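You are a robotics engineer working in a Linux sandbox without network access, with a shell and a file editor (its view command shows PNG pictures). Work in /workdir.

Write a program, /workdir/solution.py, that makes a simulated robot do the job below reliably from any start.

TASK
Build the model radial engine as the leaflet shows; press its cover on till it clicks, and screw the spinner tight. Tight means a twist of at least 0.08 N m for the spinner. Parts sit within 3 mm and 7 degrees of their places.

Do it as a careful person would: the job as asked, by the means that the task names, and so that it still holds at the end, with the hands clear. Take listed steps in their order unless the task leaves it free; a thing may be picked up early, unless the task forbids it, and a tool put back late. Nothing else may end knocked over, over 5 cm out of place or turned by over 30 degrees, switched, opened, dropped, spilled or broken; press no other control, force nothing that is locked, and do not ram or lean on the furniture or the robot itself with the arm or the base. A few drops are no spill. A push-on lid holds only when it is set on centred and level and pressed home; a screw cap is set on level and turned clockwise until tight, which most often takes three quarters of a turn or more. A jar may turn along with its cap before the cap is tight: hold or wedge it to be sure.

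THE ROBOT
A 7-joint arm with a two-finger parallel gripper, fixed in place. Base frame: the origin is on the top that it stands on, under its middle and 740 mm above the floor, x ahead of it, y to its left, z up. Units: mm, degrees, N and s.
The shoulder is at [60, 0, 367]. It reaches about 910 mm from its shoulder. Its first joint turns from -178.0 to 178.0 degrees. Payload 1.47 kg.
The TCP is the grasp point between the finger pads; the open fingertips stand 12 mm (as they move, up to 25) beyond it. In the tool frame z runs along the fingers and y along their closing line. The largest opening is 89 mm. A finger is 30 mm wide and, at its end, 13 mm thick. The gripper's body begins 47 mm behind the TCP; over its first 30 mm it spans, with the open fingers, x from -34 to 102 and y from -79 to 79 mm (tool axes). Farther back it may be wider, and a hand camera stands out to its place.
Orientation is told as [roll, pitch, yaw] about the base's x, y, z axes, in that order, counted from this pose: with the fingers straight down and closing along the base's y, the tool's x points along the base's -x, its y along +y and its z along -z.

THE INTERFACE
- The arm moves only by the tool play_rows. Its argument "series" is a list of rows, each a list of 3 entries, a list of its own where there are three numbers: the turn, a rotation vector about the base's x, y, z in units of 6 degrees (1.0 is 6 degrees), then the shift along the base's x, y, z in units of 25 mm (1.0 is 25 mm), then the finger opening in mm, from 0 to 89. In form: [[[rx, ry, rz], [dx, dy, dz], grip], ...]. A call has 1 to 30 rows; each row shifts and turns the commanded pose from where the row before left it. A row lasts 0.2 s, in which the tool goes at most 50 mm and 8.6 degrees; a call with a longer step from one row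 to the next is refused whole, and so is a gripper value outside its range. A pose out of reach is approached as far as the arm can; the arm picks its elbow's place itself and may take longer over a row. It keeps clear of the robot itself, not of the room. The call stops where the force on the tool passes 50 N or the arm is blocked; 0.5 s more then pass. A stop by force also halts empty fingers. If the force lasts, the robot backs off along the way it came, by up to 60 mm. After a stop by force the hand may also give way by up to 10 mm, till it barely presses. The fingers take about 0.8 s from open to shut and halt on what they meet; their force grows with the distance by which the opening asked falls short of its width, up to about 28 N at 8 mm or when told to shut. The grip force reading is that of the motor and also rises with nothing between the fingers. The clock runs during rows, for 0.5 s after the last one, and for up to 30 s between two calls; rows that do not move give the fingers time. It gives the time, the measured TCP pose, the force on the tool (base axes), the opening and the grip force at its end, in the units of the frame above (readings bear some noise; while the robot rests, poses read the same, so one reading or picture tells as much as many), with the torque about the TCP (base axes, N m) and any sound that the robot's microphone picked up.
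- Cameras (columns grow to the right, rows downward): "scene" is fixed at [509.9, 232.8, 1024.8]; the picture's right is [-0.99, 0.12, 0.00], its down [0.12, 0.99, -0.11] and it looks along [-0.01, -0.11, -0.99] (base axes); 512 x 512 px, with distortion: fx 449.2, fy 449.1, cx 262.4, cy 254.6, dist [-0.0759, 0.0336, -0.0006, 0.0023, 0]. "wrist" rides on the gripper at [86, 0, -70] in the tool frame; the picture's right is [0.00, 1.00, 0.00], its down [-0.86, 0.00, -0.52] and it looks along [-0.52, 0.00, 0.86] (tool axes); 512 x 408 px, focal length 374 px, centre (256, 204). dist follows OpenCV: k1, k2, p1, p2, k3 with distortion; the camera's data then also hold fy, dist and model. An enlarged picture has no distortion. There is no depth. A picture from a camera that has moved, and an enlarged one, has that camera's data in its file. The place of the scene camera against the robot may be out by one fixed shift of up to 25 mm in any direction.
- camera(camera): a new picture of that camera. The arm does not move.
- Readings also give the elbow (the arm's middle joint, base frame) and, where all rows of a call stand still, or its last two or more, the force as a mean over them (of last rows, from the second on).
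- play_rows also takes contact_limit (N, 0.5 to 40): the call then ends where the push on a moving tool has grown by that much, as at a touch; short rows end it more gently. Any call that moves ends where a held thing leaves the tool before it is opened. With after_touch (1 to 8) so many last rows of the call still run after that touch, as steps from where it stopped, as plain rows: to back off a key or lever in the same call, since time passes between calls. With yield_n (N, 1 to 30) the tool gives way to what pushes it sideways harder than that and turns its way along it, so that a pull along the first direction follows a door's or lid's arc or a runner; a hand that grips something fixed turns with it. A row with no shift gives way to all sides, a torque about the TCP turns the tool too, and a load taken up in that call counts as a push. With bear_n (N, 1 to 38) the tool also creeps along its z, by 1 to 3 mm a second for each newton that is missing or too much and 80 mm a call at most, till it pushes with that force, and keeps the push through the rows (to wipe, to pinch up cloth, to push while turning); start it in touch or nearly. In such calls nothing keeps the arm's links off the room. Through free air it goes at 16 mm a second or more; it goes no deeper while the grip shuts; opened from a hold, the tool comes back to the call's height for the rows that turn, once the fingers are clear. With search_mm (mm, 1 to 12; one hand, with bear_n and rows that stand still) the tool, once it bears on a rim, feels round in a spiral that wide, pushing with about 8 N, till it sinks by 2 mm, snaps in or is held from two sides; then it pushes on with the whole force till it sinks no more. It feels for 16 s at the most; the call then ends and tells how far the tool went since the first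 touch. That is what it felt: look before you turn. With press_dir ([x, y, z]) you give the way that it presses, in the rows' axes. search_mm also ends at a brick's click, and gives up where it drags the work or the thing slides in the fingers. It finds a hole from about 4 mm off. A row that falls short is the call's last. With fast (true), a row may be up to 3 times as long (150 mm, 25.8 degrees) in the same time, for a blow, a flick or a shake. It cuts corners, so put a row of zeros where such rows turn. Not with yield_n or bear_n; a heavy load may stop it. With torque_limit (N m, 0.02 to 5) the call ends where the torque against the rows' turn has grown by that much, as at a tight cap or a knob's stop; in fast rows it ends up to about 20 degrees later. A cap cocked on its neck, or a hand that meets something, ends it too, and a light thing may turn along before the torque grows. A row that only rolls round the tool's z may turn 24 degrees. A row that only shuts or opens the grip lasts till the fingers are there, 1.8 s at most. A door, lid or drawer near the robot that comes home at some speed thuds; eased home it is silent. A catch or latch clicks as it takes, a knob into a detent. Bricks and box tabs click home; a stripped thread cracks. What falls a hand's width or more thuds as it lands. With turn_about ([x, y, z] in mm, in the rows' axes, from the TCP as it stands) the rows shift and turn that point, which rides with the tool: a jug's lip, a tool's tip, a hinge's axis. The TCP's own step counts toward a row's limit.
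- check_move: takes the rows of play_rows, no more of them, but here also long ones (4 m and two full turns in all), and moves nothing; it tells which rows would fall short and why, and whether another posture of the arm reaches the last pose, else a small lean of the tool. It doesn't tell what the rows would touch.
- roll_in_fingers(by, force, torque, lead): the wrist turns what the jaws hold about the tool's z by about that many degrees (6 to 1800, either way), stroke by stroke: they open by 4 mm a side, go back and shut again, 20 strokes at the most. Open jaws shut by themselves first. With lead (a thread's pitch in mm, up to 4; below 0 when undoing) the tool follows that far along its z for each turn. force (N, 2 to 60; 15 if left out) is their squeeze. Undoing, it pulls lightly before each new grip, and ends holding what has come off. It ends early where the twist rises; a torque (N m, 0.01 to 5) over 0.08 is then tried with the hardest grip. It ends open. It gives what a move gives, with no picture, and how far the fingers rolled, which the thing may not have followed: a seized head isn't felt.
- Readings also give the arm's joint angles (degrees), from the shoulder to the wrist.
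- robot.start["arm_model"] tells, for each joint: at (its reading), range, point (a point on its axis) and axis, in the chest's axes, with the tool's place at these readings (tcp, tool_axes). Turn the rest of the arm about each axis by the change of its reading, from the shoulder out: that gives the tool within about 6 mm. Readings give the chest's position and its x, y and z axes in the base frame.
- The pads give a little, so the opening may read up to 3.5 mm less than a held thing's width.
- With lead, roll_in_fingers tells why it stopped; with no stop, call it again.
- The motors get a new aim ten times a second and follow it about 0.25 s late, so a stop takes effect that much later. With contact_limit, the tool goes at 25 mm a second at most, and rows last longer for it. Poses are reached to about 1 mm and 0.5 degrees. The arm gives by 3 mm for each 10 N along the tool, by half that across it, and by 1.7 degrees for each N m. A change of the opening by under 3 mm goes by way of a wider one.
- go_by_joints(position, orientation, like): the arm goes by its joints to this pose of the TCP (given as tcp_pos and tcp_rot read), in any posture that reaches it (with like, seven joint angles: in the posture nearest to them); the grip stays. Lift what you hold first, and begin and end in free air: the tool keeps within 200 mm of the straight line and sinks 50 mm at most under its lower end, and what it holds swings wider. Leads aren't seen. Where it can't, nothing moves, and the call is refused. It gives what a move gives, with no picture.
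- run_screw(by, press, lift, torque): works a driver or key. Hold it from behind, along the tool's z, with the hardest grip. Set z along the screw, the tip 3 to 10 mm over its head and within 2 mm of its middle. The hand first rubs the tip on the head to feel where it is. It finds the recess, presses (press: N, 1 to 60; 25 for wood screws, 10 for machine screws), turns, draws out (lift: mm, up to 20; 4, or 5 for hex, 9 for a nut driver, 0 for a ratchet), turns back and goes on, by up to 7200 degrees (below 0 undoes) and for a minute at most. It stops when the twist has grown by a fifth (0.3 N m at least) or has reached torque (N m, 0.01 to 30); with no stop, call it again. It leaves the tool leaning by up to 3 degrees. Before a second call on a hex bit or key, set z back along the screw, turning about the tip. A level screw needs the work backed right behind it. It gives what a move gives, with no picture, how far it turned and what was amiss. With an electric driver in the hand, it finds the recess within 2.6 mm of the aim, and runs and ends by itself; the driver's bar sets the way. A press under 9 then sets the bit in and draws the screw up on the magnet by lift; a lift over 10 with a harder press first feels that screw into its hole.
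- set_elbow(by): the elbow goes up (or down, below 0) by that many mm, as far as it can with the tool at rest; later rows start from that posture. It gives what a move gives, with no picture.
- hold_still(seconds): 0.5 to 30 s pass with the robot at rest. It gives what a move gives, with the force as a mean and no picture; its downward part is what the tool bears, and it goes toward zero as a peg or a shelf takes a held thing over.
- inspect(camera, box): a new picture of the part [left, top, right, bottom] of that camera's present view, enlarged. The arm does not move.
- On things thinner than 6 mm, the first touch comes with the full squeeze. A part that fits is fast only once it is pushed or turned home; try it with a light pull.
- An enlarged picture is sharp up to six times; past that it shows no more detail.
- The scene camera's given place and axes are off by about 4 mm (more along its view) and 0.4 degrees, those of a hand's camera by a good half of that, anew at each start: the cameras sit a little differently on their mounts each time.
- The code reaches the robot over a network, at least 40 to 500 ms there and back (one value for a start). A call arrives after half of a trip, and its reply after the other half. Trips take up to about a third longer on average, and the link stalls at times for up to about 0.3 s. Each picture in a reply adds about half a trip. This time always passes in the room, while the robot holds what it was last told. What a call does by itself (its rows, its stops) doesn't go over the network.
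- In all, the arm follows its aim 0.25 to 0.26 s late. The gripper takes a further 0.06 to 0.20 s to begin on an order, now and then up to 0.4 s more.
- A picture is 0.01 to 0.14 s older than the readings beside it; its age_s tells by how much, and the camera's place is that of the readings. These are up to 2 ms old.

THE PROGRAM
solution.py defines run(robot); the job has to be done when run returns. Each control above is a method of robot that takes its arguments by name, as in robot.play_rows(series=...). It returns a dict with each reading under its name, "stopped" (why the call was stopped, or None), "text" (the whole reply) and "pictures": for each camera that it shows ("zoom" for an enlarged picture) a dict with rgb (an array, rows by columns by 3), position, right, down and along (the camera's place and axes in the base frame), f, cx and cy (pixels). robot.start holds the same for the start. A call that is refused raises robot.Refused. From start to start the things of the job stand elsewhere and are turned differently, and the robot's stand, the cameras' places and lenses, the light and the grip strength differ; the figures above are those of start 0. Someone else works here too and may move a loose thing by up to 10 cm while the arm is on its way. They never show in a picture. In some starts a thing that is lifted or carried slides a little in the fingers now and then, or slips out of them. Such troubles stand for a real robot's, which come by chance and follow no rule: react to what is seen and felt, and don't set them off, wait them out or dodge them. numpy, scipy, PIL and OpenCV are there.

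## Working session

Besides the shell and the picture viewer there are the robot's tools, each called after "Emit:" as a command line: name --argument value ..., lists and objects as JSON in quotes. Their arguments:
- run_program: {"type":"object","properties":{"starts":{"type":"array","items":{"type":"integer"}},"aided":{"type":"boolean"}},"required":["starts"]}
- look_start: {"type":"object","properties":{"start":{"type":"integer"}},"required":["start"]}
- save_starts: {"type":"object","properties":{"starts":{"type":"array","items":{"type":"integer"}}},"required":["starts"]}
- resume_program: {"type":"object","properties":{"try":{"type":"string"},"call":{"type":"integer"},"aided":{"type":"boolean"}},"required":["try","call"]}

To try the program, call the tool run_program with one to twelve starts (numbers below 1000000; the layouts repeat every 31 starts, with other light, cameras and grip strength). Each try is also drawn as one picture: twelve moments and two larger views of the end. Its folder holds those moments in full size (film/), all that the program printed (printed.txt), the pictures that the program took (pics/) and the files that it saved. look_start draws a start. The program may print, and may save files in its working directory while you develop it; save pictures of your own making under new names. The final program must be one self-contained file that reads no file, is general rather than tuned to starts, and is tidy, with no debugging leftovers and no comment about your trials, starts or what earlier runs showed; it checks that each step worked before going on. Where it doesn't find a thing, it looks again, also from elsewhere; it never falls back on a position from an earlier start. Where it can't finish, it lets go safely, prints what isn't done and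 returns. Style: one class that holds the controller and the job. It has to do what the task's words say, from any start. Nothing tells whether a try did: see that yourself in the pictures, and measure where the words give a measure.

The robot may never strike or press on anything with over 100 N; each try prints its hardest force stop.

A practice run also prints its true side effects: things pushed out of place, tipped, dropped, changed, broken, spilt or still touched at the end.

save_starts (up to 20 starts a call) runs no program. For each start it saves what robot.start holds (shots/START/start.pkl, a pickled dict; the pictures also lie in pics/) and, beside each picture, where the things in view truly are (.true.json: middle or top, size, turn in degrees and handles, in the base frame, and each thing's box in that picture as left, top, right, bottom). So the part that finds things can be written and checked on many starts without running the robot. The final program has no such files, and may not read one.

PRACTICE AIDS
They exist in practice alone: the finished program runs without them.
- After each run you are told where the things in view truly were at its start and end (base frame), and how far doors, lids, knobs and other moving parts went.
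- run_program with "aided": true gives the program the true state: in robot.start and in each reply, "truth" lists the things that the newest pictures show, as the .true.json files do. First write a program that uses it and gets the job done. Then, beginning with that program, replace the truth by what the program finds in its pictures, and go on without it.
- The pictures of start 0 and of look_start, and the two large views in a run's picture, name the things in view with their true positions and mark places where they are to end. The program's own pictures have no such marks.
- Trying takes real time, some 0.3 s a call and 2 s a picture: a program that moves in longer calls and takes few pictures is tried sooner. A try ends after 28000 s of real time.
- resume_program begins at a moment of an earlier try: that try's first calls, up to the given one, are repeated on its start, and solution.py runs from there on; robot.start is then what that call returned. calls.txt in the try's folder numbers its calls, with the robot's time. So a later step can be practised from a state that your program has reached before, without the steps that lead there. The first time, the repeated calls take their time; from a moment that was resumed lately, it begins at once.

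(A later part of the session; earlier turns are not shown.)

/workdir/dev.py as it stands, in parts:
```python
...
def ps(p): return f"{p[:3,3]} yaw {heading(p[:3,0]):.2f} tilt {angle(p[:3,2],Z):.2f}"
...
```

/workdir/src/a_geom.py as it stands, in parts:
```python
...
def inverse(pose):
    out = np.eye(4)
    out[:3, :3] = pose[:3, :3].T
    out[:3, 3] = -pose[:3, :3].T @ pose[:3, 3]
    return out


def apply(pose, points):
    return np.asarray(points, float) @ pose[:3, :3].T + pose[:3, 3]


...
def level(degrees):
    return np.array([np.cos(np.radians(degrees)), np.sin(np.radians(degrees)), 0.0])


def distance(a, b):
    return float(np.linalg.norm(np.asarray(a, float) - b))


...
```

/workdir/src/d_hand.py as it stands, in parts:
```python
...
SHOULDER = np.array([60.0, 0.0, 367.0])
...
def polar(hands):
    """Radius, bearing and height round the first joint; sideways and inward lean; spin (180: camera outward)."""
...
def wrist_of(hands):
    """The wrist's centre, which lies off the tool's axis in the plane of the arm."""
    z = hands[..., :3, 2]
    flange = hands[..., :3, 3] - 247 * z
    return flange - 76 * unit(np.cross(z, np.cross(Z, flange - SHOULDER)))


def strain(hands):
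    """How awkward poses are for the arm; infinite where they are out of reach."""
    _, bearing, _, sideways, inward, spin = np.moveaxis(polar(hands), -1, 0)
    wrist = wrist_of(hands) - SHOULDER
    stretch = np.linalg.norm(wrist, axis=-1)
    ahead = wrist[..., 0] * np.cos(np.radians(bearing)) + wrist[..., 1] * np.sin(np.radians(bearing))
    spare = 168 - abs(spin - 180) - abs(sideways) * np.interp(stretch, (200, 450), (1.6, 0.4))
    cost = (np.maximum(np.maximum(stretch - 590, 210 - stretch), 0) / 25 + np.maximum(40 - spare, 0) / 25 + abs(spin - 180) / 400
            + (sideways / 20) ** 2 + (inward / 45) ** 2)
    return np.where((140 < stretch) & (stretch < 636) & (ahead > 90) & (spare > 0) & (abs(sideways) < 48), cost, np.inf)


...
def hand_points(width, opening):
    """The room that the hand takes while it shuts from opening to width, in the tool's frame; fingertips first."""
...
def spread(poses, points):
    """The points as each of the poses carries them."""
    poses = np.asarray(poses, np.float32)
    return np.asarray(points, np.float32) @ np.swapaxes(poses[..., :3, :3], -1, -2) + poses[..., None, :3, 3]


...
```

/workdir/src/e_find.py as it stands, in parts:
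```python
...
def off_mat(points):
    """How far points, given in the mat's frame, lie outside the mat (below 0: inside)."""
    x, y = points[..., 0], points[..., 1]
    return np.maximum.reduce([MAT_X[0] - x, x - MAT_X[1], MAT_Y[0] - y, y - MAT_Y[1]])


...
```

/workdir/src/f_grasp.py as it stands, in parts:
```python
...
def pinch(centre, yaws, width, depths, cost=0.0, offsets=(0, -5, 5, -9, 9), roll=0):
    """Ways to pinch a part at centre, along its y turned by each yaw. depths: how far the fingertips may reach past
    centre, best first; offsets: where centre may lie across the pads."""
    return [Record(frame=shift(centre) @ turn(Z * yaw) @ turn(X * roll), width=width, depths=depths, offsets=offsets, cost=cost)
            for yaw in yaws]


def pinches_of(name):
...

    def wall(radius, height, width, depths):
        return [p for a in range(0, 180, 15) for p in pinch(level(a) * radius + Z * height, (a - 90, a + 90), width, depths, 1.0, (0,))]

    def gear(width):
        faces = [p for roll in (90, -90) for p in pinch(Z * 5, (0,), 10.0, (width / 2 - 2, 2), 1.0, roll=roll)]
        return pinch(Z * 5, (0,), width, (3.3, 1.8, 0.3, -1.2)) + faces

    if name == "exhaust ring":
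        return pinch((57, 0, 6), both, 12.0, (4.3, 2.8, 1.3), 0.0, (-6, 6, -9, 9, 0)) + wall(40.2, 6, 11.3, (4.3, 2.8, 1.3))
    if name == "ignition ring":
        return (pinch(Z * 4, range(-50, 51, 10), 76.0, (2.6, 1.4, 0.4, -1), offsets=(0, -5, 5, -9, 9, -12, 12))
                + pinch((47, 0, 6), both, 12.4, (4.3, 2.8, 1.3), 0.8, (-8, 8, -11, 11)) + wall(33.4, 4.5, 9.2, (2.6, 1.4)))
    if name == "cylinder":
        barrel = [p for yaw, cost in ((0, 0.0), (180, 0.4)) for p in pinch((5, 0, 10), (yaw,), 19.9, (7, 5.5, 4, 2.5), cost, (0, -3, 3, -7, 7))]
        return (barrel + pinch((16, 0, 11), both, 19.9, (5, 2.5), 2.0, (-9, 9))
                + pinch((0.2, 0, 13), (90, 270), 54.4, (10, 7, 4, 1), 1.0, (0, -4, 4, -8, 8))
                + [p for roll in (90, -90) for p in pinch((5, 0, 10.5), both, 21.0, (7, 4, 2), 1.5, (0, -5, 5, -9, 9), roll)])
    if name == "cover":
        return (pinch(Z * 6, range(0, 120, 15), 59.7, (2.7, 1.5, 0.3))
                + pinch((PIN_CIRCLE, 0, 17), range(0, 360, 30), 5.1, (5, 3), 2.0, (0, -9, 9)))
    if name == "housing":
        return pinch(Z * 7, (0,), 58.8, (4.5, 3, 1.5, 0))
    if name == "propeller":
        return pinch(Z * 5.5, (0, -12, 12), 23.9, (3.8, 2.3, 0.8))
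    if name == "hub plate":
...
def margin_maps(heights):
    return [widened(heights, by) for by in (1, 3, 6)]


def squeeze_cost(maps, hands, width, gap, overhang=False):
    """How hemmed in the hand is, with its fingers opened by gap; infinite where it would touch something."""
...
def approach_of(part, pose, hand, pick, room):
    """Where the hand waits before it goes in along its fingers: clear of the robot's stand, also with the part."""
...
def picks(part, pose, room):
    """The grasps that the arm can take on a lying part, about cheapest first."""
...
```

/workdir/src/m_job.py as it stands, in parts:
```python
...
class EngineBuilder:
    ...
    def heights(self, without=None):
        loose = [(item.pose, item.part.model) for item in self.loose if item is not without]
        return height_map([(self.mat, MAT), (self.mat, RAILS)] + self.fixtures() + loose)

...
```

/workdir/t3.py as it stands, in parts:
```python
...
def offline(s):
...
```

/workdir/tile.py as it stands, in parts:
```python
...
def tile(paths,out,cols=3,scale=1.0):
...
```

```bash
cd /workdir && cat dbg.py mkd.py main1.py main3.py dev.py t3.py lg.sh mk.sh
```

```text
import time, pickle, base64, traceback, sys
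np.set_printoptions(precision=2,suppress=True,linewidth=170)
LOG=open('log.txt','w'); D=Record(calls=0,n=0,job=None,depth=0,t=0.0,fits=[])
def log(*a): print(f'[{D.calls:4d} {D.t:6.1f}]','  '*D.depth,*a,file=LOG,flush=True)
def ps(p): return f"{p[:3,3]} yaw {heading(p[:3,0]):.1f} tilt {angle(p[:3,2],Z):.1f}"
class Proxy:
    def __init__(s,r): s.r=r; s.start=r.start; s.Refused=r.Refused
    def __getattr__(s,name):
        f=getattr(s.r,name)
        def call(**k):
            D.calls+=1; r=f(**k); D.t=r.get('t') or D.t
            extra={a:b for a,b in k.items() if a!='series'}
            txt=[l for l in r['text'].split('\n') if l and not l.startswith(('t:','tcp_','ft_force','wrist_torque','width','gripper_force','joint angles','elbow','chest','joints allow'))]
            if name=='check_move' and 'short' in r['text']: log('check',r['text'][:200])
            if name not in('inspect','check_move') and (sys._getframe(2).f_code.co_name in('lower_onto','press_cover','screw_spinner') or (extra and extra!={'contact_limit':6}) or r['stopped'] or 'heard' in r['text'] or D.verbose):
                log(name,len(k.get('series',[])),extra if name!='go_by_joints' else '','|',(r['stopped'] or '')[:40],'p',r['tcp_pos'],'F',r['ft_force'],'w',r['width'],' '.join(t for t in txt if not t.startswith('stopped in'))[:300])
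            return r
        return call
D.verbose=False
def overlay(label,model,pose,view):
    im=view.rgb[:,:,::-1].copy()
    i=outline(model,apply(inverse(pose),view.eye)); P=apply(pose,model.points[i])
    if view.hiding is not None and len(P): P=P[~hidden(view.eye,P,view.hiding)]
    for u,v in project(view,P):
        if abs(u)<2000 and abs(v)<2000: cv2.circle(im,(int(u*16),int(v*16)),10,(0,255,255),-1,cv2.LINE_AA,4)
    cv2.putText(im,f'{D.calls} {label}',(4,16),0,0.55,(255,255,0),2)
    cv2.imwrite(f'ov{D.calls:04d}_{D.n%10}_{label.split()[0]}.jpg',im,[1,88]); D.n+=1
_fit,_locate=fit,locate
def fit(model,pose,views,*a,**k):
    out=_fit(model,pose,views,*a,**k); who=sys._getframe(1)
    if who.f_code.co_name=='<genexpr>': D.fits.append((model,out,views[-1],pose))
    elif 'self' in who.f_locals and who.f_code.co_name not in ('find_engine',):
        log('fit',who.f_code.co_name,len(views),'d',(out[0]-pose)[:3,3],rotvec_between(pose,out[0]),f'm {out[1]:.2f}')
        overlay(f'{who.f_code.co_name} {out[1]:.2f}',model,out[0],views[-1])
    return out
def locate(part,place,views,*a,**k):
    out=_locate(part,place,views,*a,**k); who=sys._getframe(1)
    if 'self' in who.f_locals:
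        log('locate',part.name,ps(out[0]),f'm {out[1]:.2f} off',apply(out[0],part.middle)-place,'sunk',round(sunk(part,out[0],D.job.mat),2),'green',round(mat_share(part.model,out[0],views[0]),2))
        pickle.dump(dict(name=part.name,place=place,args=a,views=[(v.picture,v.hiding) for v in views],err=D.job.camera_error,out=out),open(f'study{D.calls:04d}.pkl','wb'))
        for v in views: overlay(f'study {out[1]:.2f}',part.model,out[0],v)
    return out
_plan=plans_for
def plans_for(item,*a,**k):
    t=time.time()
    for p in _plan(item,*a,**k):
        log('plan',item.part.name,'final' if p.final else 'STAGE',f'cost {p.cost:.1f} ({p.pick.cost:.1f}) w{p.pick.width} o{p.pick.opening-p.pick.width:.0f}',polar(p.pick.hand).round(),polar(p.berth@p.pick.grasp).round(),'tcp in part',p.pick.grasp[:3,3],'cam',p.pick.grasp[:3,0],f't{time.time()-t:.1f}')
        yield p
    log('plan',item.part.name,'NO MORE',ps(item.pose),f't{time.time()-t:.1f}')
def pack(j):
    s={k:v for k,v in vars(j).items() if k not in ('robot','kit','case','reply','hand','loose','built','held','lens')}
    s['lens']={**j.lens,'rgb':j.lens['rgb'].shape}
    one=lambda i:{k:(v.name if k=='part' else v) for k,v in vars(i).items() if k not in('views','pick')}
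    return dict(s=s,loose=[one(i) for i in j.loose],built=[one(i) for i in j.built],held=j.held and one(j.held),calls=D.calls)
def unpack(robot,st):
    j=EngineBuilder.__new__(EngineBuilder); j.robot=robot; j.kit=build_kit(); j.case=shape(crankcase_solids(),2.5)
    j.sounds=[]; j.doubted=[]; j.surveys=1; vars(j).update(st['s']); j.lens['rgb']=np.zeros(j.lens['rgb'],np.uint8); j.note(robot.start)
    one=lambda d:Record(**{**d,'part':j.kit[d['part']],'studied':False,'middle':apply(d['pose'],j.kit[d['part']].middle)})
    j.loose=[one(d) for d in st['loose']]; j.built=[one(d) for d in st['built']]; j.held=st['held'] and one(st['held']); D.calls=st['calls']
    return j
def traced(name,save=False):
    f=getattr(EngineBuilder,name)
    def g(self,*a,**k):
        if save: pickle.dump(pack(self),open(f'state{D.calls:04d}.pkl','wb'))
        log('>',name,*[x if isinstance(x,(str,int,float)) else x.part.name if hasattr(x,'part') else '' for x in a]); D.depth+=1
        try: r=f(self,*a,**k)
        except Exception as e: log('!!',name,repr(e)); raise
        finally: D.depth-=1
        if isinstance(r,(float,bool,np.floating,np.bool_,str)): log('<',name,r)
        if name=='check_seat' and D.fits:
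            m,o,v,_=max(D.fits,key=lambda e:e[1][1]); overlay(f'seat {o[1]:.2f}',m,o[0],v); log('SEAT',ps(self.seen[0]),[round(e[1][1],2) for e in D.fits]); D.fits.clear()
        if name=='survey':
            log('; '.join(f'{i.part.name[:5]} {i.pose[0,3]:.0f},{i.pose[1,3]:.0f} t{angle(i.pose[:3,2],Z):.0f} m{i.match*100:.0f}' for i in self.loose))
        if name=='pick_up': log('picked w',self.reply['width'],np.round(self.reply['joint angles']).astype(int))
        if name=='find_engine': log(ps(self.engine),self.camera_error)
        if name=='measure_held' and D.fits:
            for m,o,v,p in D.fits: log('hfit',(o[0]-p)[:3,3],rotvec_between(p,o[0]),f'{o[1]:.2f}')
            overlay(f'held {self.held.match:.2f}',m,self.hand@self.held.pose,v); D.fits.clear()
        if 0: log('held w',self.reply['width'],self.reply['gripper_force'],ps(self.hand@self.held.pose))
        return r
    setattr(EngineBuilder,name,g)
for n in TRACED:
    if hasattr(EngineBuilder,n): traced(n,n in SAVED)
def run(robot):
    t=time.time(); robot=Proxy(robot)
    D.t=robot.start['t']
    j=D.job=unpack(robot,pickle.loads(base64.b64decode(STATE))) if STATE else EngineBuilder(robot)
    try: main(j)
    except Exception: log(traceback.format_exc()); print(traceback.format_exc()[-150:])
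    print('built',len(j.built),'robot t',D.t,'real',round(time.time()-t),'calls',D.calls)
"""mkd.py main_file [state.pkl]: debug build"""
import sys,base64,subprocess
st=base64.b64encode(open(sys.argv[2],'rb').read()).decode() if len(sys.argv)>2 else ''
open('/tmp/head.py','w').write(f"STATE={st!r}\nTRACED='find_engine survey study pick_up measure_held refit_engine lower_onto let_go stage build_in press_cover screw_spinner check_seat fetch recover inspect_seat seat_part'.split()\nSAVED=('fetch','press_cover','screw_spinner','build_in')\n")
subprocess.run(['/workdir/mk.sh','/tmp/head.py',sys.argv[1],'/workdir/dbg.py'])
def main(j):
    if not STATE: j.find_engine(); j.survey()
    for name in ORDER[len(j.built):17]: j.fetch(name)
def main(j):
    j.find_engine(); j.survey()
    pickle.dump(pack(j),open('surveyed.pkl','wb'))
    for i in list(j.loose):
        r=polar(i.pose)[0]; o=off_mat(apply(inverse(j.mat),i.middle))
        if (angle(i.pose[:3,2],Z)>15 or o>-8 or r<190 or r>720) and not (i.part.name in('exhaust ring','propeller','cover','housing') and angle(i.pose[:3,2],Z)<4):
            try: j.study(i)
            except Trouble: pass
    pickle.dump(pack(j),open('studied.pkl','wb'))
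import json,glob,pickle,numpy as np,cv2,time
np.set_printoptions(precision=2,suppress=True,linewidth=150)
for f in sorted(glob.glob('/workdir/src/[a-y]_*.py')): exec(compile(open(f).read(),f,'exec'))
from tile import tile
def draw(model,pose,view,col=(0,255,255),im=None,up=1):
    if im is None: im=cv2.resize(view.rgb[:,:,::-1],None,fx=up,fy=up,interpolation=cv2.INTER_CUBIC).copy()
    i=outline(model,apply(inverse(pose),view.eye)); P=apply(pose,model.points[i])
    if view.hiding is not None: P=P[~hidden(view.eye,P,view.hiding)]
    for u,v in (project(view,P)+.5)*up-.5: cv2.circle(im,(int(u*16),int(v*16)),12,col,-1,cv2.LINE_AA,4)
    return im
def ps(p): return f"{p[:3,3]} yaw {heading(p[:3,0]):.2f} tilt {angle(p[:3,2],Z):.2f}"
def fit_dims(make,dims,pose,pics,error,free_pose=range(6),free_cam=False,sigmas=(1.2,.8,.5,.3,.2,.12,.12),fixed=()):
    dims=dict(dims); names=[k for k in dims if k not in fixed]; d0=dict(dims); n=len(names)
    for sigma in sigmas:
      for rep in range(2):
        m=make(**dims); D=[]
        for k in names:
            m2=make(**{**dims,k:dims[k]+.002}); dist,j=cKDTree(np.c_[m2.points,np.abs(m2.tangents)]).query(np.c_[m.points,np.abs(m.tangents)]); D.append((m2.points[j]-m.points)/.002*(dist<.02)[:,None])
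        D=np.array(D).reshape(n,len(m.points),3); tree=cKDTree(m.points)
        E=[find_edges(m,pose,make_view(p,error),3*sigma) for p in pics]; I=[tree.query(e.points)[1] for e in E]; base=[e.points.copy() for e in E]
        dd=np.zeros(n)
        for it in range(4):
            lhs=np.diag(np.r_[np.full(6,.01),np.full(3,.01),np.full(3,1),np.full(n,.3)]); rhs=np.zeros(12+n); W=[];M=[]
            for e,i,b,p in zip(E,I,base,pics):
                v=make_view(p,error); e.points=b+np.einsum('k,kij->ij',dd,D[:,i])
                miss,w,P,g=edge_terms(e,pose,v,sigma)
                rows=np.c_[g,np.radians(np.cross(P-pose[:3,3],g)),-g@v.axes.T,np.radians(np.cross(P-v.eye,g))@v.axes.T,np.einsum('kij,ij->ik',D[:,i],g@pose[:3,:3])]
                t=w/(4*sigma)**2; lhs+=rows.T@(rows*t[:,None]); rhs+=rows.T@(t*miss); W.append(w); M.append(miss)
            fr=list(free_pose)+(list(range(6,12)) if free_cam else [])+list(range(12,12+n))
            s=np.zeros(12+n); s[fr]=np.linalg.solve(lhs[np.ix_(fr,fr)],rhs[fr])
            pose=nudged(pose,s[:6]); error=error+s[6:12]; dd+=s[12:]
        for k,x in zip(names,dd): dims[k]+=x
    print(ps(pose),'err',error,'match',np.array([w.mean() for w in W]),'rms',np.sqrt(np.average(np.concatenate(M)**2,weights=np.concatenate(W))).round(3)); print({k:round(float(v),2) for k,v in dims.items()})
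    return dims,pose,error
def load_pic(png):
    d=json.load(open(png[:-4]+'.json')); d={k:(np.array(v) if isinstance(v,list) else v) for k,v in d.items()}
    d['rgb']=cv2.imread(png)[:,:,::-1].copy(); return d
def load_survey(s):
    r=sorted(glob.glob(f'/workdir/runs/00[89]_start{s}'))[-1]; st=pickle.load(open(r+'/state.pkl','rb'))
    return st['engine'],[make_view(load_pic(p),st['err']) for p in sorted(glob.glob(r+'/pics/*zoom.png'))[-6:]],st['err']
SURV=[1,2,3,4,7,9,10,11,12,13,15]
def run_dir(s): return glob.glob(f'/workdir/runs/02[56]_start{s}')[0]
def load_survey(s):
    if s<31:
        r=sorted(glob.glob(f'/workdir/runs/00[89]_start{s}'))[-1]; st=pickle.load(open(r+'/state.pkl','rb'))
        return st['engine'],[make_view(load_pic(p),st['err']) for p in sorted(glob.glob(r+'/pics/*zoom.png'))[-6:]],st['err']
    r=run_dir(s); st=pickle.load(open(r+'/surveyed.pkl','rb'))['s']
    return st['engine'],[make_view(load_pic(p),st['camera_error']) for p in sorted(glob.glob(r+'/pics/*zoom.png'))[6:12]],st['camera_error']
from dev import *
import sys,os
class R: pass
KIT=build_kit()
def offline(s):
    r=R(); r.start=pickle.load(open(f'shots/{s%31}/start.pkl','rb')); globals()['build_kit']=lambda:KIT
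    j=EngineBuilder(r); j.kit=KIT
    st=pickle.load(open(run_dir(s)+'/studied.pkl','rb')); E=j.engine=j.mat=st['s']['engine']
    f=f'/tmp/leaf{s}.pkl'
    if not os.path.exists(f):
        E,V,_=load_survey(s); pickle.dump(find_leaflet(make_plan(V,E),E),open(f,'wb'))
    j.leaflet=pickle.load(open(f,'rb')); j.loose=[Record(part=j.kit[d['part']],pose=d['pose'],good=d['studied']) for d in st['loose']]
    if s==37: j.loose.append(Record(part=j.kit['cylinder'],pose=shift(390.7,50.5,10)@turn(Z*-90),good=True))
    if s==46:
        for i in j.loose:
            if i.part.name=='ignition ring': i.pose=shift(902,229,0)@turn(Z*92)
    for i in j.loose:
        if angle(i.pose[:3,2],Z)<(3 if i.good else 12): i.pose=turn(swing(i.pose[:3,2],Z),apply(i.pose,i.part.middle))@i.pose
        d=sunk(i.part,i.pose,E)+i.part.raised
        if not i.good and abs(d)<5: i.pose=shift(Z*d)@i.pose
        i.middle=apply(i.pose,i.part.middle)
    return j
if __name__=='__main__':
  for s in map(int,sys.argv[1:]):
    j=offline(s); print('start',s,flush=True)
    for name in ORDER:
        part=j.kit[name]
        for k in range(4):
            item=max([i for i in j.loose if i.part is part],key=lambda e:(e.pose[2,2]>0.9,-abs(distance(e.pose[:2,3],SHOULDER[:2])-480)))
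            t=time.time(); p=next(plans_for(item,j.seats(part),j.heights(),j.heights(item),j.mat),None); t=time.time()-t
            if p is None: print('  NONE',name,ps(item.pose),round(t,1),flush=True); j.forget(item); break
            if p.cost>3 or t>3 or len(sys.argv)==2: print(f"  {name} r{polar(item.pose)[0]:.0f} tilt{angle(item.pose[:3,2],Z):.0f} {'final' if p.final else 'STAGE'} cost {p.cost:.1f} ({p.pick.cost:.1f}) w{p.pick.width} o{p.pick.opening-p.pick.width:.0f}",polar(p.pick.hand)[3:].round(),polar(p.berth@p.pick.grasp).round(),f"tilt {angle(p.berth[:3,2],Z):.0f} t{t:.1f}",flush=True)
            if p.final:
                seat=inverse(j.engine)@p.berth; seat[2,3]=SEAT_HEIGHT[name]
                j.built.append(Record(part=part,pose=seat)); j.forget(item); break
            item.pose=p.settled
#!/bin/bash
# compact log view
grep -v '> \(let_go\|measure_held\|refit\|study\|lower\|check\|pick_up\|build_in\)\|< \(study\|refit\)' $(ls -d /workdir/runs/$1* | head -1)/log.txt | sed 's/  */ /g; s/play_rows//; s/.contact_limit.: /cl/; s/stopped in row \([0-9]*\): the force on the tool/STOP\1/; s/\[ /[/g; s/ \]/]/g' | cut -c1-${2:-230}
#!/bin/bash
python3 - "$@" <<'P'
import sys,glob
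parts=[open(f).read().strip('\n') for f in sorted(glob.glob('/workdir/src/[a-y]_*.py'))+sys.argv[1:]]
out=''
for p in parts:
    out+=('' if not out else '\n\n' if p.startswith('    ') else '\n\n\n')+p
open('/workdir/solution.py','w').write(out+'\n')
P
python3 -c "compile(open('/workdir/solution.py').read(),'s','exec')"; wc -l /workdir/solution.py
```

```bash
cd /workdir && cat > t6.py <<'E'
from t3 import *
import t3
def diag(s,name,near):
    j=offline(s); part=j.kit[name]
    item=min([i for i in j.loose if i.part is part],key=lambda e:distance(e.pose[:2,3],near))
    print(s,name,ps(item.pose),'polar',polar(item.pose)[:2],'off',off_mat(apply(inverse(j.mat),item.middle)))
    room=Record(all=margin_maps(j.heights()),rest=margin_maps(j.heights(item)),seating={})
    g=part.grasps; hands=(item.pose@part.turns[:,None]@g.poses).reshape(-1,4,4); W=np.tile(g.widths,len(part.turns))
    ok=(hands[:,2,2]<-0.4)&(abs(hands[:,2,1])<0.6); st=strain(hands)
    for w in np.unique(W):
        m=ok&(W==w); m2=m&np.isfinite(st)
        sq=squeeze_cost(room.rest,hands[m2],w,3.5,True) if m2.any() else np.array([])
        print('  width',w,'n',(W==w).sum(),'down',m.sum(),'reach',m2.sum(),'free',np.isfinite(sq).sum())
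    P=list(picks(part,item.pose,room)); print('  picks',len(P))
    for p in P[:5]: print('   ',p.width,round(p.cost,1),polar(p.hand).round(),approach_of(part,item.pose,p.hand,p,room)[1])
    return j,item,room,P
if __name__=='__main__':
    diag(43,'exhaust ring',(812,-123)); diag(32,'ignition ring',(823,186)); diag(46,'ignition ring',(902,229))
    diag(33,'cylinder',(163,123)); diag(34,'cylinder',(167,75)); diag(38,'cylinder',(150,199)); diag(38,'cylinder',(154,75)); diag(41,'propeller',(173,69))
E
python3 t6.py
```

```text
43 exhaust ring [ 812.28 -123.06    6.32] yaw 68.73 tilt 7.96 polar [762.27  -9.29] off 18.261266541137786
  width 11.3 n 216 down 108 reach 0 free 0
  width 12.0 n 900 down 330 reach 0 free 0
  picks 0
32 ignition ring [823.4  186.15   9.68] yaw 100.73 tilt 14.03 polar [785.77  13.7 ] off 7.021825165316557
  width 9.2 n 56 down 56 reach 0 free 0
  width 12.4 n 808 down 312 reach 0 free 0
  width 76.0 n 18072 down 7000 reach 0 free 0
  picks 0
46 ignition ring [902. 229.   0.] yaw 92.00 tilt 0.00 polar [872.59  15.21] off 83.78135555433204
  width 9.2 n 56 down 56 reach 0 free 0
  width 12.4 n 808 down 312 reach 0 free 0
  width 76.0 n 18072 down 6936 reach 0 free 0
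  picks 0
33 cylinder [163.5  123.48   7.41] yaw 162.91 tilt 23.66 polar [161.12  50.03] off 12.997356816102297
  width 19.9 n 984 down 282 reach 6 free 0
  width 21.0 n 2160 down 0 reach 0 free 0
  width 54.4 n 1440 down 520 reach 106 free 0
  picks 0
34 cylinder [167.35  75.29  11.54] yaw -39.85 tilt 26.64 polar [131.12  35.05] off 9.279640296465573
  width 19.9 n 984 down 466 reach 29 free 0
  width 21.0 n 2160 down 0 reach 0 free 0
  width 54.4 n 1440 down 520 reach 113 free 0
  picks 0
38 cylinder [149.62 198.94  -0.26] yaw -93.50 tilt 0.00 polar [218.19  65.75] off 21.996896032969573
  width 19.9 n 984 down 378 reach 118 free 0
  width 21.0 n 2160 down 0 reach 0 free 0
  width 54.4 n 1440 down 520 reach 402 free 9
  picks 9
    54.4 4.5 [223.  62.  29.  27.  12. 114.] 0
    54.4 5.5 [223.  62.  29.  27.  12. 294.] 0
    54.4 6.7 [223.  62.  29.  37.  16. 294.] 6
    54.4 8.8 [220.  65.  27.  46.  19. 292.] 0
    54.4 8.9 [222.  63.  28.  46.  20. 294.] 6
38 cylinder [154.6   74.83   0.  ] yaw 79.97 tilt 0.00 polar [120.62  38.35] off 17.319195177369295
  width 19.9 n 984 down 378 reach 125 free 0
  width 21.0 n 2160 down 0 reach 0 free 0
  width 54.4 n 1440 down 520 reach 118 free 0
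  picks 0
41 propeller [173.34  69.21  10.01] yaw 89.01 tilt 0.00 polar [132.8   31.41] off -2.1846324253856437
  width 23.9 n 1608 down 778 reach 171 free 0
  picks 0
```

```bash
cd /workdir && cat > t7.py <<'E'
from t6 import *
def why(s,name,near):
    j,item,room,P=diag(s,name,near); part=item.part
    g=part.grasps; hands=(item.pose@part.turns[:,None]@g.poses).reshape(-1,4,4); W=np.tile(g.widths,len(part.turns))
    ok=(hands[:,2,2]<-0.4)&(abs(hands[:,2,1])<0.6)
    print('  near:',[(i.part.name[:4],i.pose[:2,3].round()) for i in j.loose if i is not item and distance(i.pose[:2,3],item.pose[:2,3])<90])
    zero=np.zeros((2000,2000),np.float32)
    for w in np.unique(W):
        m=np.nonzero(ok&(W==w))[0]
        if not len(m): continue
        pts=hand_points(round(w),round(w+3.5)); S=spread(hands[m],pts)
        x,y,z=np.moveaxis(S,-1,0); c=np.clip(x+1000.5,0,1999).astype(int); r=np.clip(y+1000.5,0,1999).astype(int)
        a=(z-room.rest[0][r,c]).min(1)
        # signed distance to the true plate
        d=np.maximum.reduce([x-150,y-220,60-z,z-100,-120-y]).min(1)
        st=strain(hands[m]); stretch=np.linalg.norm(wrist_of(hands[m])-SHOULDER,axis=-1)
        good=np.nonzero(a>0.7)[0]
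        print('  w',w,'map-free',len(good))
        for k in good[np.argsort(-d[good])][:40:8]: print('     plate',d[k].round(1),'strain',st[k].round(1),'stretch',stretch[k].round(),polar(hands[m[k]]).round())
why(33,'cylinder',(163,123)); why(34,'cylinder',(167,75)); why(38,'cylinder',(154,75))
E
python3 t7.py | grep -v '^  width\|picks'
```

```text
33 cylinder [163.5  123.48   7.41] yaw 162.91 tilt 23.66 polar [161.12  50.03] off 12.997356816102297
  near: []
  w 19.9 map-free 87
     plate -4.7 strain inf stretch 206.0 [151.  53.  35.  41.   7. 299.]
     plate -19.5 strain inf stretch 131.0 [152.  51.  38.  23.  -2. 118.]
     plate -19.8 strain inf stretch 115.0 [151.  53.  34.  -4. -16. 113.]
     plate -19.9 strain inf stretch 106.0 [150.  53.  37.   5. -11. 295.]
     plate -19.9 strain inf stretch 109.0 [151.  53.  34.   5. -11. 295.]
  w 54.4 map-free 36
     plate -19.9 strain inf stretch 106.0 [146.  52.  39. -17. -10.  21.]
     plate -19.9 strain 3.9 stretch 141.0 [164.  55.  38. -21.   0. 197.]
     plate -20.0 strain inf stretch 131.0 [153.  54.  41. -10. -29.  23.]
     plate -20.0 strain inf stretch 165.0 [153.  54.  41. -24.  10.  16.]
     plate -20.0 strain 3.1 stretch 169.0 [156.  54.  40. -24.  10. 196.]
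34 cylinder [167.35  75.29  11.54] yaw -39.85 tilt 26.64 polar [131.12  35.05] off 9.279640296465573
  near: []
  w 19.9 map-free 279
     plate 13.1 strain inf stretch 285.0 [132.  27.  35.  56.  20. 309.]
     plate 9.9 strain inf stretch 281.0 [131.  27.  39.  56.  20. 308.]
     plate 1.5 strain inf stretch 235.0 [130.  29.  36.  49.  12. 305.]
     plate -5.6 strain 5.2 stretch 187.0 [129.  26.  50.  40.   8. 126.]
     plate -9.1 strain inf stretch 187.0 [128.  30.  38.  41.   5. 302.]
  w 54.4 map-free 127
     plate -7.9 strain inf stretch 358.0 [138.  40.  38. -23.  61. 358.]
     plate -19.8 strain 1.9 stretch 226.0 [133.  40.  42. -24.  30. 184.]
     plate -19.9 strain inf stretch 100.0 [124.  39.  42. -14. -31. 196.]
     plate -19.9 strain inf stretch 94.0 [126.  40.  44. -19. -11.  11.]
     plate -19.9 strain 2.9 stretch 176.0 [126.  40.  45. -23.  20. 186.]
38 cylinder [154.6   74.83   0.  ] yaw 79.97 tilt 0.00 polar [120.62  38.35] off 17.319195177369295
  near: []
  w 19.9 map-free 0
  w 54.4 map-free 138
     plate 13.1 strain inf stretch 317.0 [129.  34.  29.  42.  43. 316.]
     plate 4.0 strain inf stretch 223.0 [123.  37.  30.  29.  27. 313.]
     plate -2.3 strain 2.8 stretch 179.0 [123.  37.  36.  22.  20. 133.]
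     plate -10.1 strain inf stretch 138.0 [121.  38.  36.  15.  13. 311.]
     plate -18.0 strain inf stretch 107.0 [118.  40.  35.   8.   6. 310.]
```

```bash
cd /workdir && python3 - <<'E'
import re
p='src/f_grasp.py'; s=open(p).read()
s=s.replace('''    def wall(radius, height, width, depths):
        return [p for a in range(0, 180, 15) for p in pinch(level(a) * radius + Z * height, (a - 90, a + 90), width, depths, 1.0, (0,))]
''','''    def wall(outside, height, width, depths, offsets=(0,)):
        return [p for a in range(0, 180, 15)
                for p in pinch(level(a) * (outside - width / 2) + Z * height, (a - 90, a + 90), width, depths, 1.0, offsets)]
''')
s=s.replace('''+ wall(40.2, 6, 11.3, (4.3, 2.8, 1.3))''','''+ wall(45.85, 6, 11.3, (4.3, 2.8, 1.3))
                + wall(45.85, 7, 9.8, (4, 2.5), (-11, 11, -12.5, 12.5)))''').replace('return pinch((57, 0, 6), both, 12.0','return (pinch((57, 0, 6), both, 12.0')
s=s.replace('''+ wall(33.4, 4.5, 9.2, (2.6, 1.4)))''','''+ wall(38, 4.5, 9.2, (2.6, 1.4))
                + wall(38, 5.5, 5.6, (3, 2), (-12, 12, -13, 13)))''')
s=s.replace('''        return (barrel + pinch((16, 0, 11), both, 19.9, (5, 2.5), 2.0, (-9, 9))
''','''        return (barrel + pinch((16, 0, 11), both, 19.9, (5, 2.5), 2.0, (-9, 9))
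                + pinch((-15.6, 0, 13), both, 21.9, (8, 5), 3.0, (0, -6, 6, -10, 10))
''')
open(p,'w').write(s)
p='src/d_hand.py'; s=open(p).read()
s=s.replace("(stretch < 636)","(stretch < 642)")
open(p,'w').write(s)
E
time python3 t6.py
```

```text
43 exhaust ring [ 812.28 -123.06    6.32] yaw 68.73 tilt 7.96 polar [762.27  -9.29] off 18.261266541137786
  width 9.8 n 624 down 480 reach 104 free 62
  width 11.3 n 216 down 108 reach 0 free 0
  width 12.0 n 900 down 330 reach 0 free 0
  picks 63
    9.8 2.4 [748.  -7.  43.  16. -33. 193.] 14.0
    9.8 2.7 [734. -12.  38. -20. -25. 140.] 14.0
    9.8 2.7 [749.  -7.  44.  16. -33. 193.] 14.0
    9.8 3.0 [735. -12.  39. -20. -25. 141.] 14.0
    9.8 3.3 [745.  -7.  43.  18. -43. 193.] 14.0
32 ignition ring [823.4  186.15   9.68] yaw 100.73 tilt 14.03 polar [785.77  13.7 ] off 7.021825165316557
  width 5.6 n 488 down 472 reach 23 free 18
  width 9.2 n 56 down 56 reach 0 free 0
  width 12.4 n 808 down 312 reach 0 free 0
  width 76.0 n 18072 down 7000 reach 6 free 2
  picks 20
    5.6 3.7 [767.  12.  43. -22. -30. 151.] 14.0
    5.6 3.8 [768.  12.  43. -22. -30. 151.] 14.0
    5.6 3.8 [769.  16.  46.  23. -33. 201.] 14.0
    5.6 3.9 [770.  16.  45.  23. -33. 201.] 14.0
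    5.6 4.0 [767.  12.  44. -22. -30. 151.] 14.0
46 ignition ring [902. 229.   0.] yaw 92.00 tilt 0.00 polar [872.59  15.21] off 83.78135555433204
  width 5.6 n 488 down 488 reach 0 free 0
  width 9.2 n 56 down 56 reach 0 free 0
  width 12.4 n 808 down 312 reach 0 free 0
  width 76.0 n 18072 down 6936 reach 0 free 0
  picks 0
33 cylinder [163.5  123.48   7.41] yaw 162.91 tilt 23.66 polar [161.12  50.03] off 12.997356816102297
  width 19.9 n 984 down 282 reach 6 free 0
  width 21.0 n 2160 down 0 reach 0 free 0
  width 21.9 n 720 down 260 reach 42 free 3
  width 54.4 n 1440 down 520 reach 106 free 0
  picks 3
    21.9 7.8 [159.  45.  47.  31.   7. 126.] 0
    21.9 7.9 [162.  44.  46.  39.  14. 128.] 6
    21.9 8.0 [161.  44.  44.  39.  13. 128.] 6
34 cylinder [167.35  75.29  11.54] yaw -39.85 tilt 26.64 polar [131.12  35.05] off 9.279640296465573
  width 19.9 n 984 down 466 reach 29 free 0
  width 21.0 n 2160 down 0 reach 0 free 0
  width 21.9 n 720 down 260 reach 4 free 0
  width 54.4 n 1440 down 520 reach 113 free 0
  picks 0
38 cylinder [149.62 198.94  -0.26] yaw -93.50 tilt 0.00 polar [218.19  65.75] off 21.996896032969573
  width 19.9 n 984 down 378 reach 118 free 0
  width 21.0 n 2160 down 0 reach 0 free 0
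  width 21.9 n 720 down 260 reach 110 free 0
  width 54.4 n 1440 down 520 reach 402 free 9
  picks 9
    54.4 4.5 [223.  62.  29.  27.  12. 114.] 0
    54.4 5.5 [223.  62.  29.  27.  12. 294.] 0
    54.4 6.7 [223.  62.  29.  37.  16. 294.] 6
    54.4 8.8 [220.  65.  27.  46.  19. 292.] 0
    54.4 8.9 [222.  63.  28.  46.  20. 294.] 6
38 cylinder [154.6   74.83   0.  ] yaw 79.97 tilt 0.00 polar [120.62  38.35] off 17.319195177369295
  width 19.9 n 984 down 378 reach 125 free 0
  width 21.0 n 2160 down 0 reach 0 free 0
  width 21.9 n 720 down 260 reach 48 free 0
  width 54.4 n 1440 down 520 reach 118 free 0
  picks 0
41 propeller [173.34  69.21  10.01] yaw 89.01 tilt 0.00 polar [132.8   31.41] off -2.1846324253856437
  width 23.9 n 1608 down 778 reach 171 free 0
  picks 0
real	0m37.984s
user	0m32.958s
sys	0m5.188s
```

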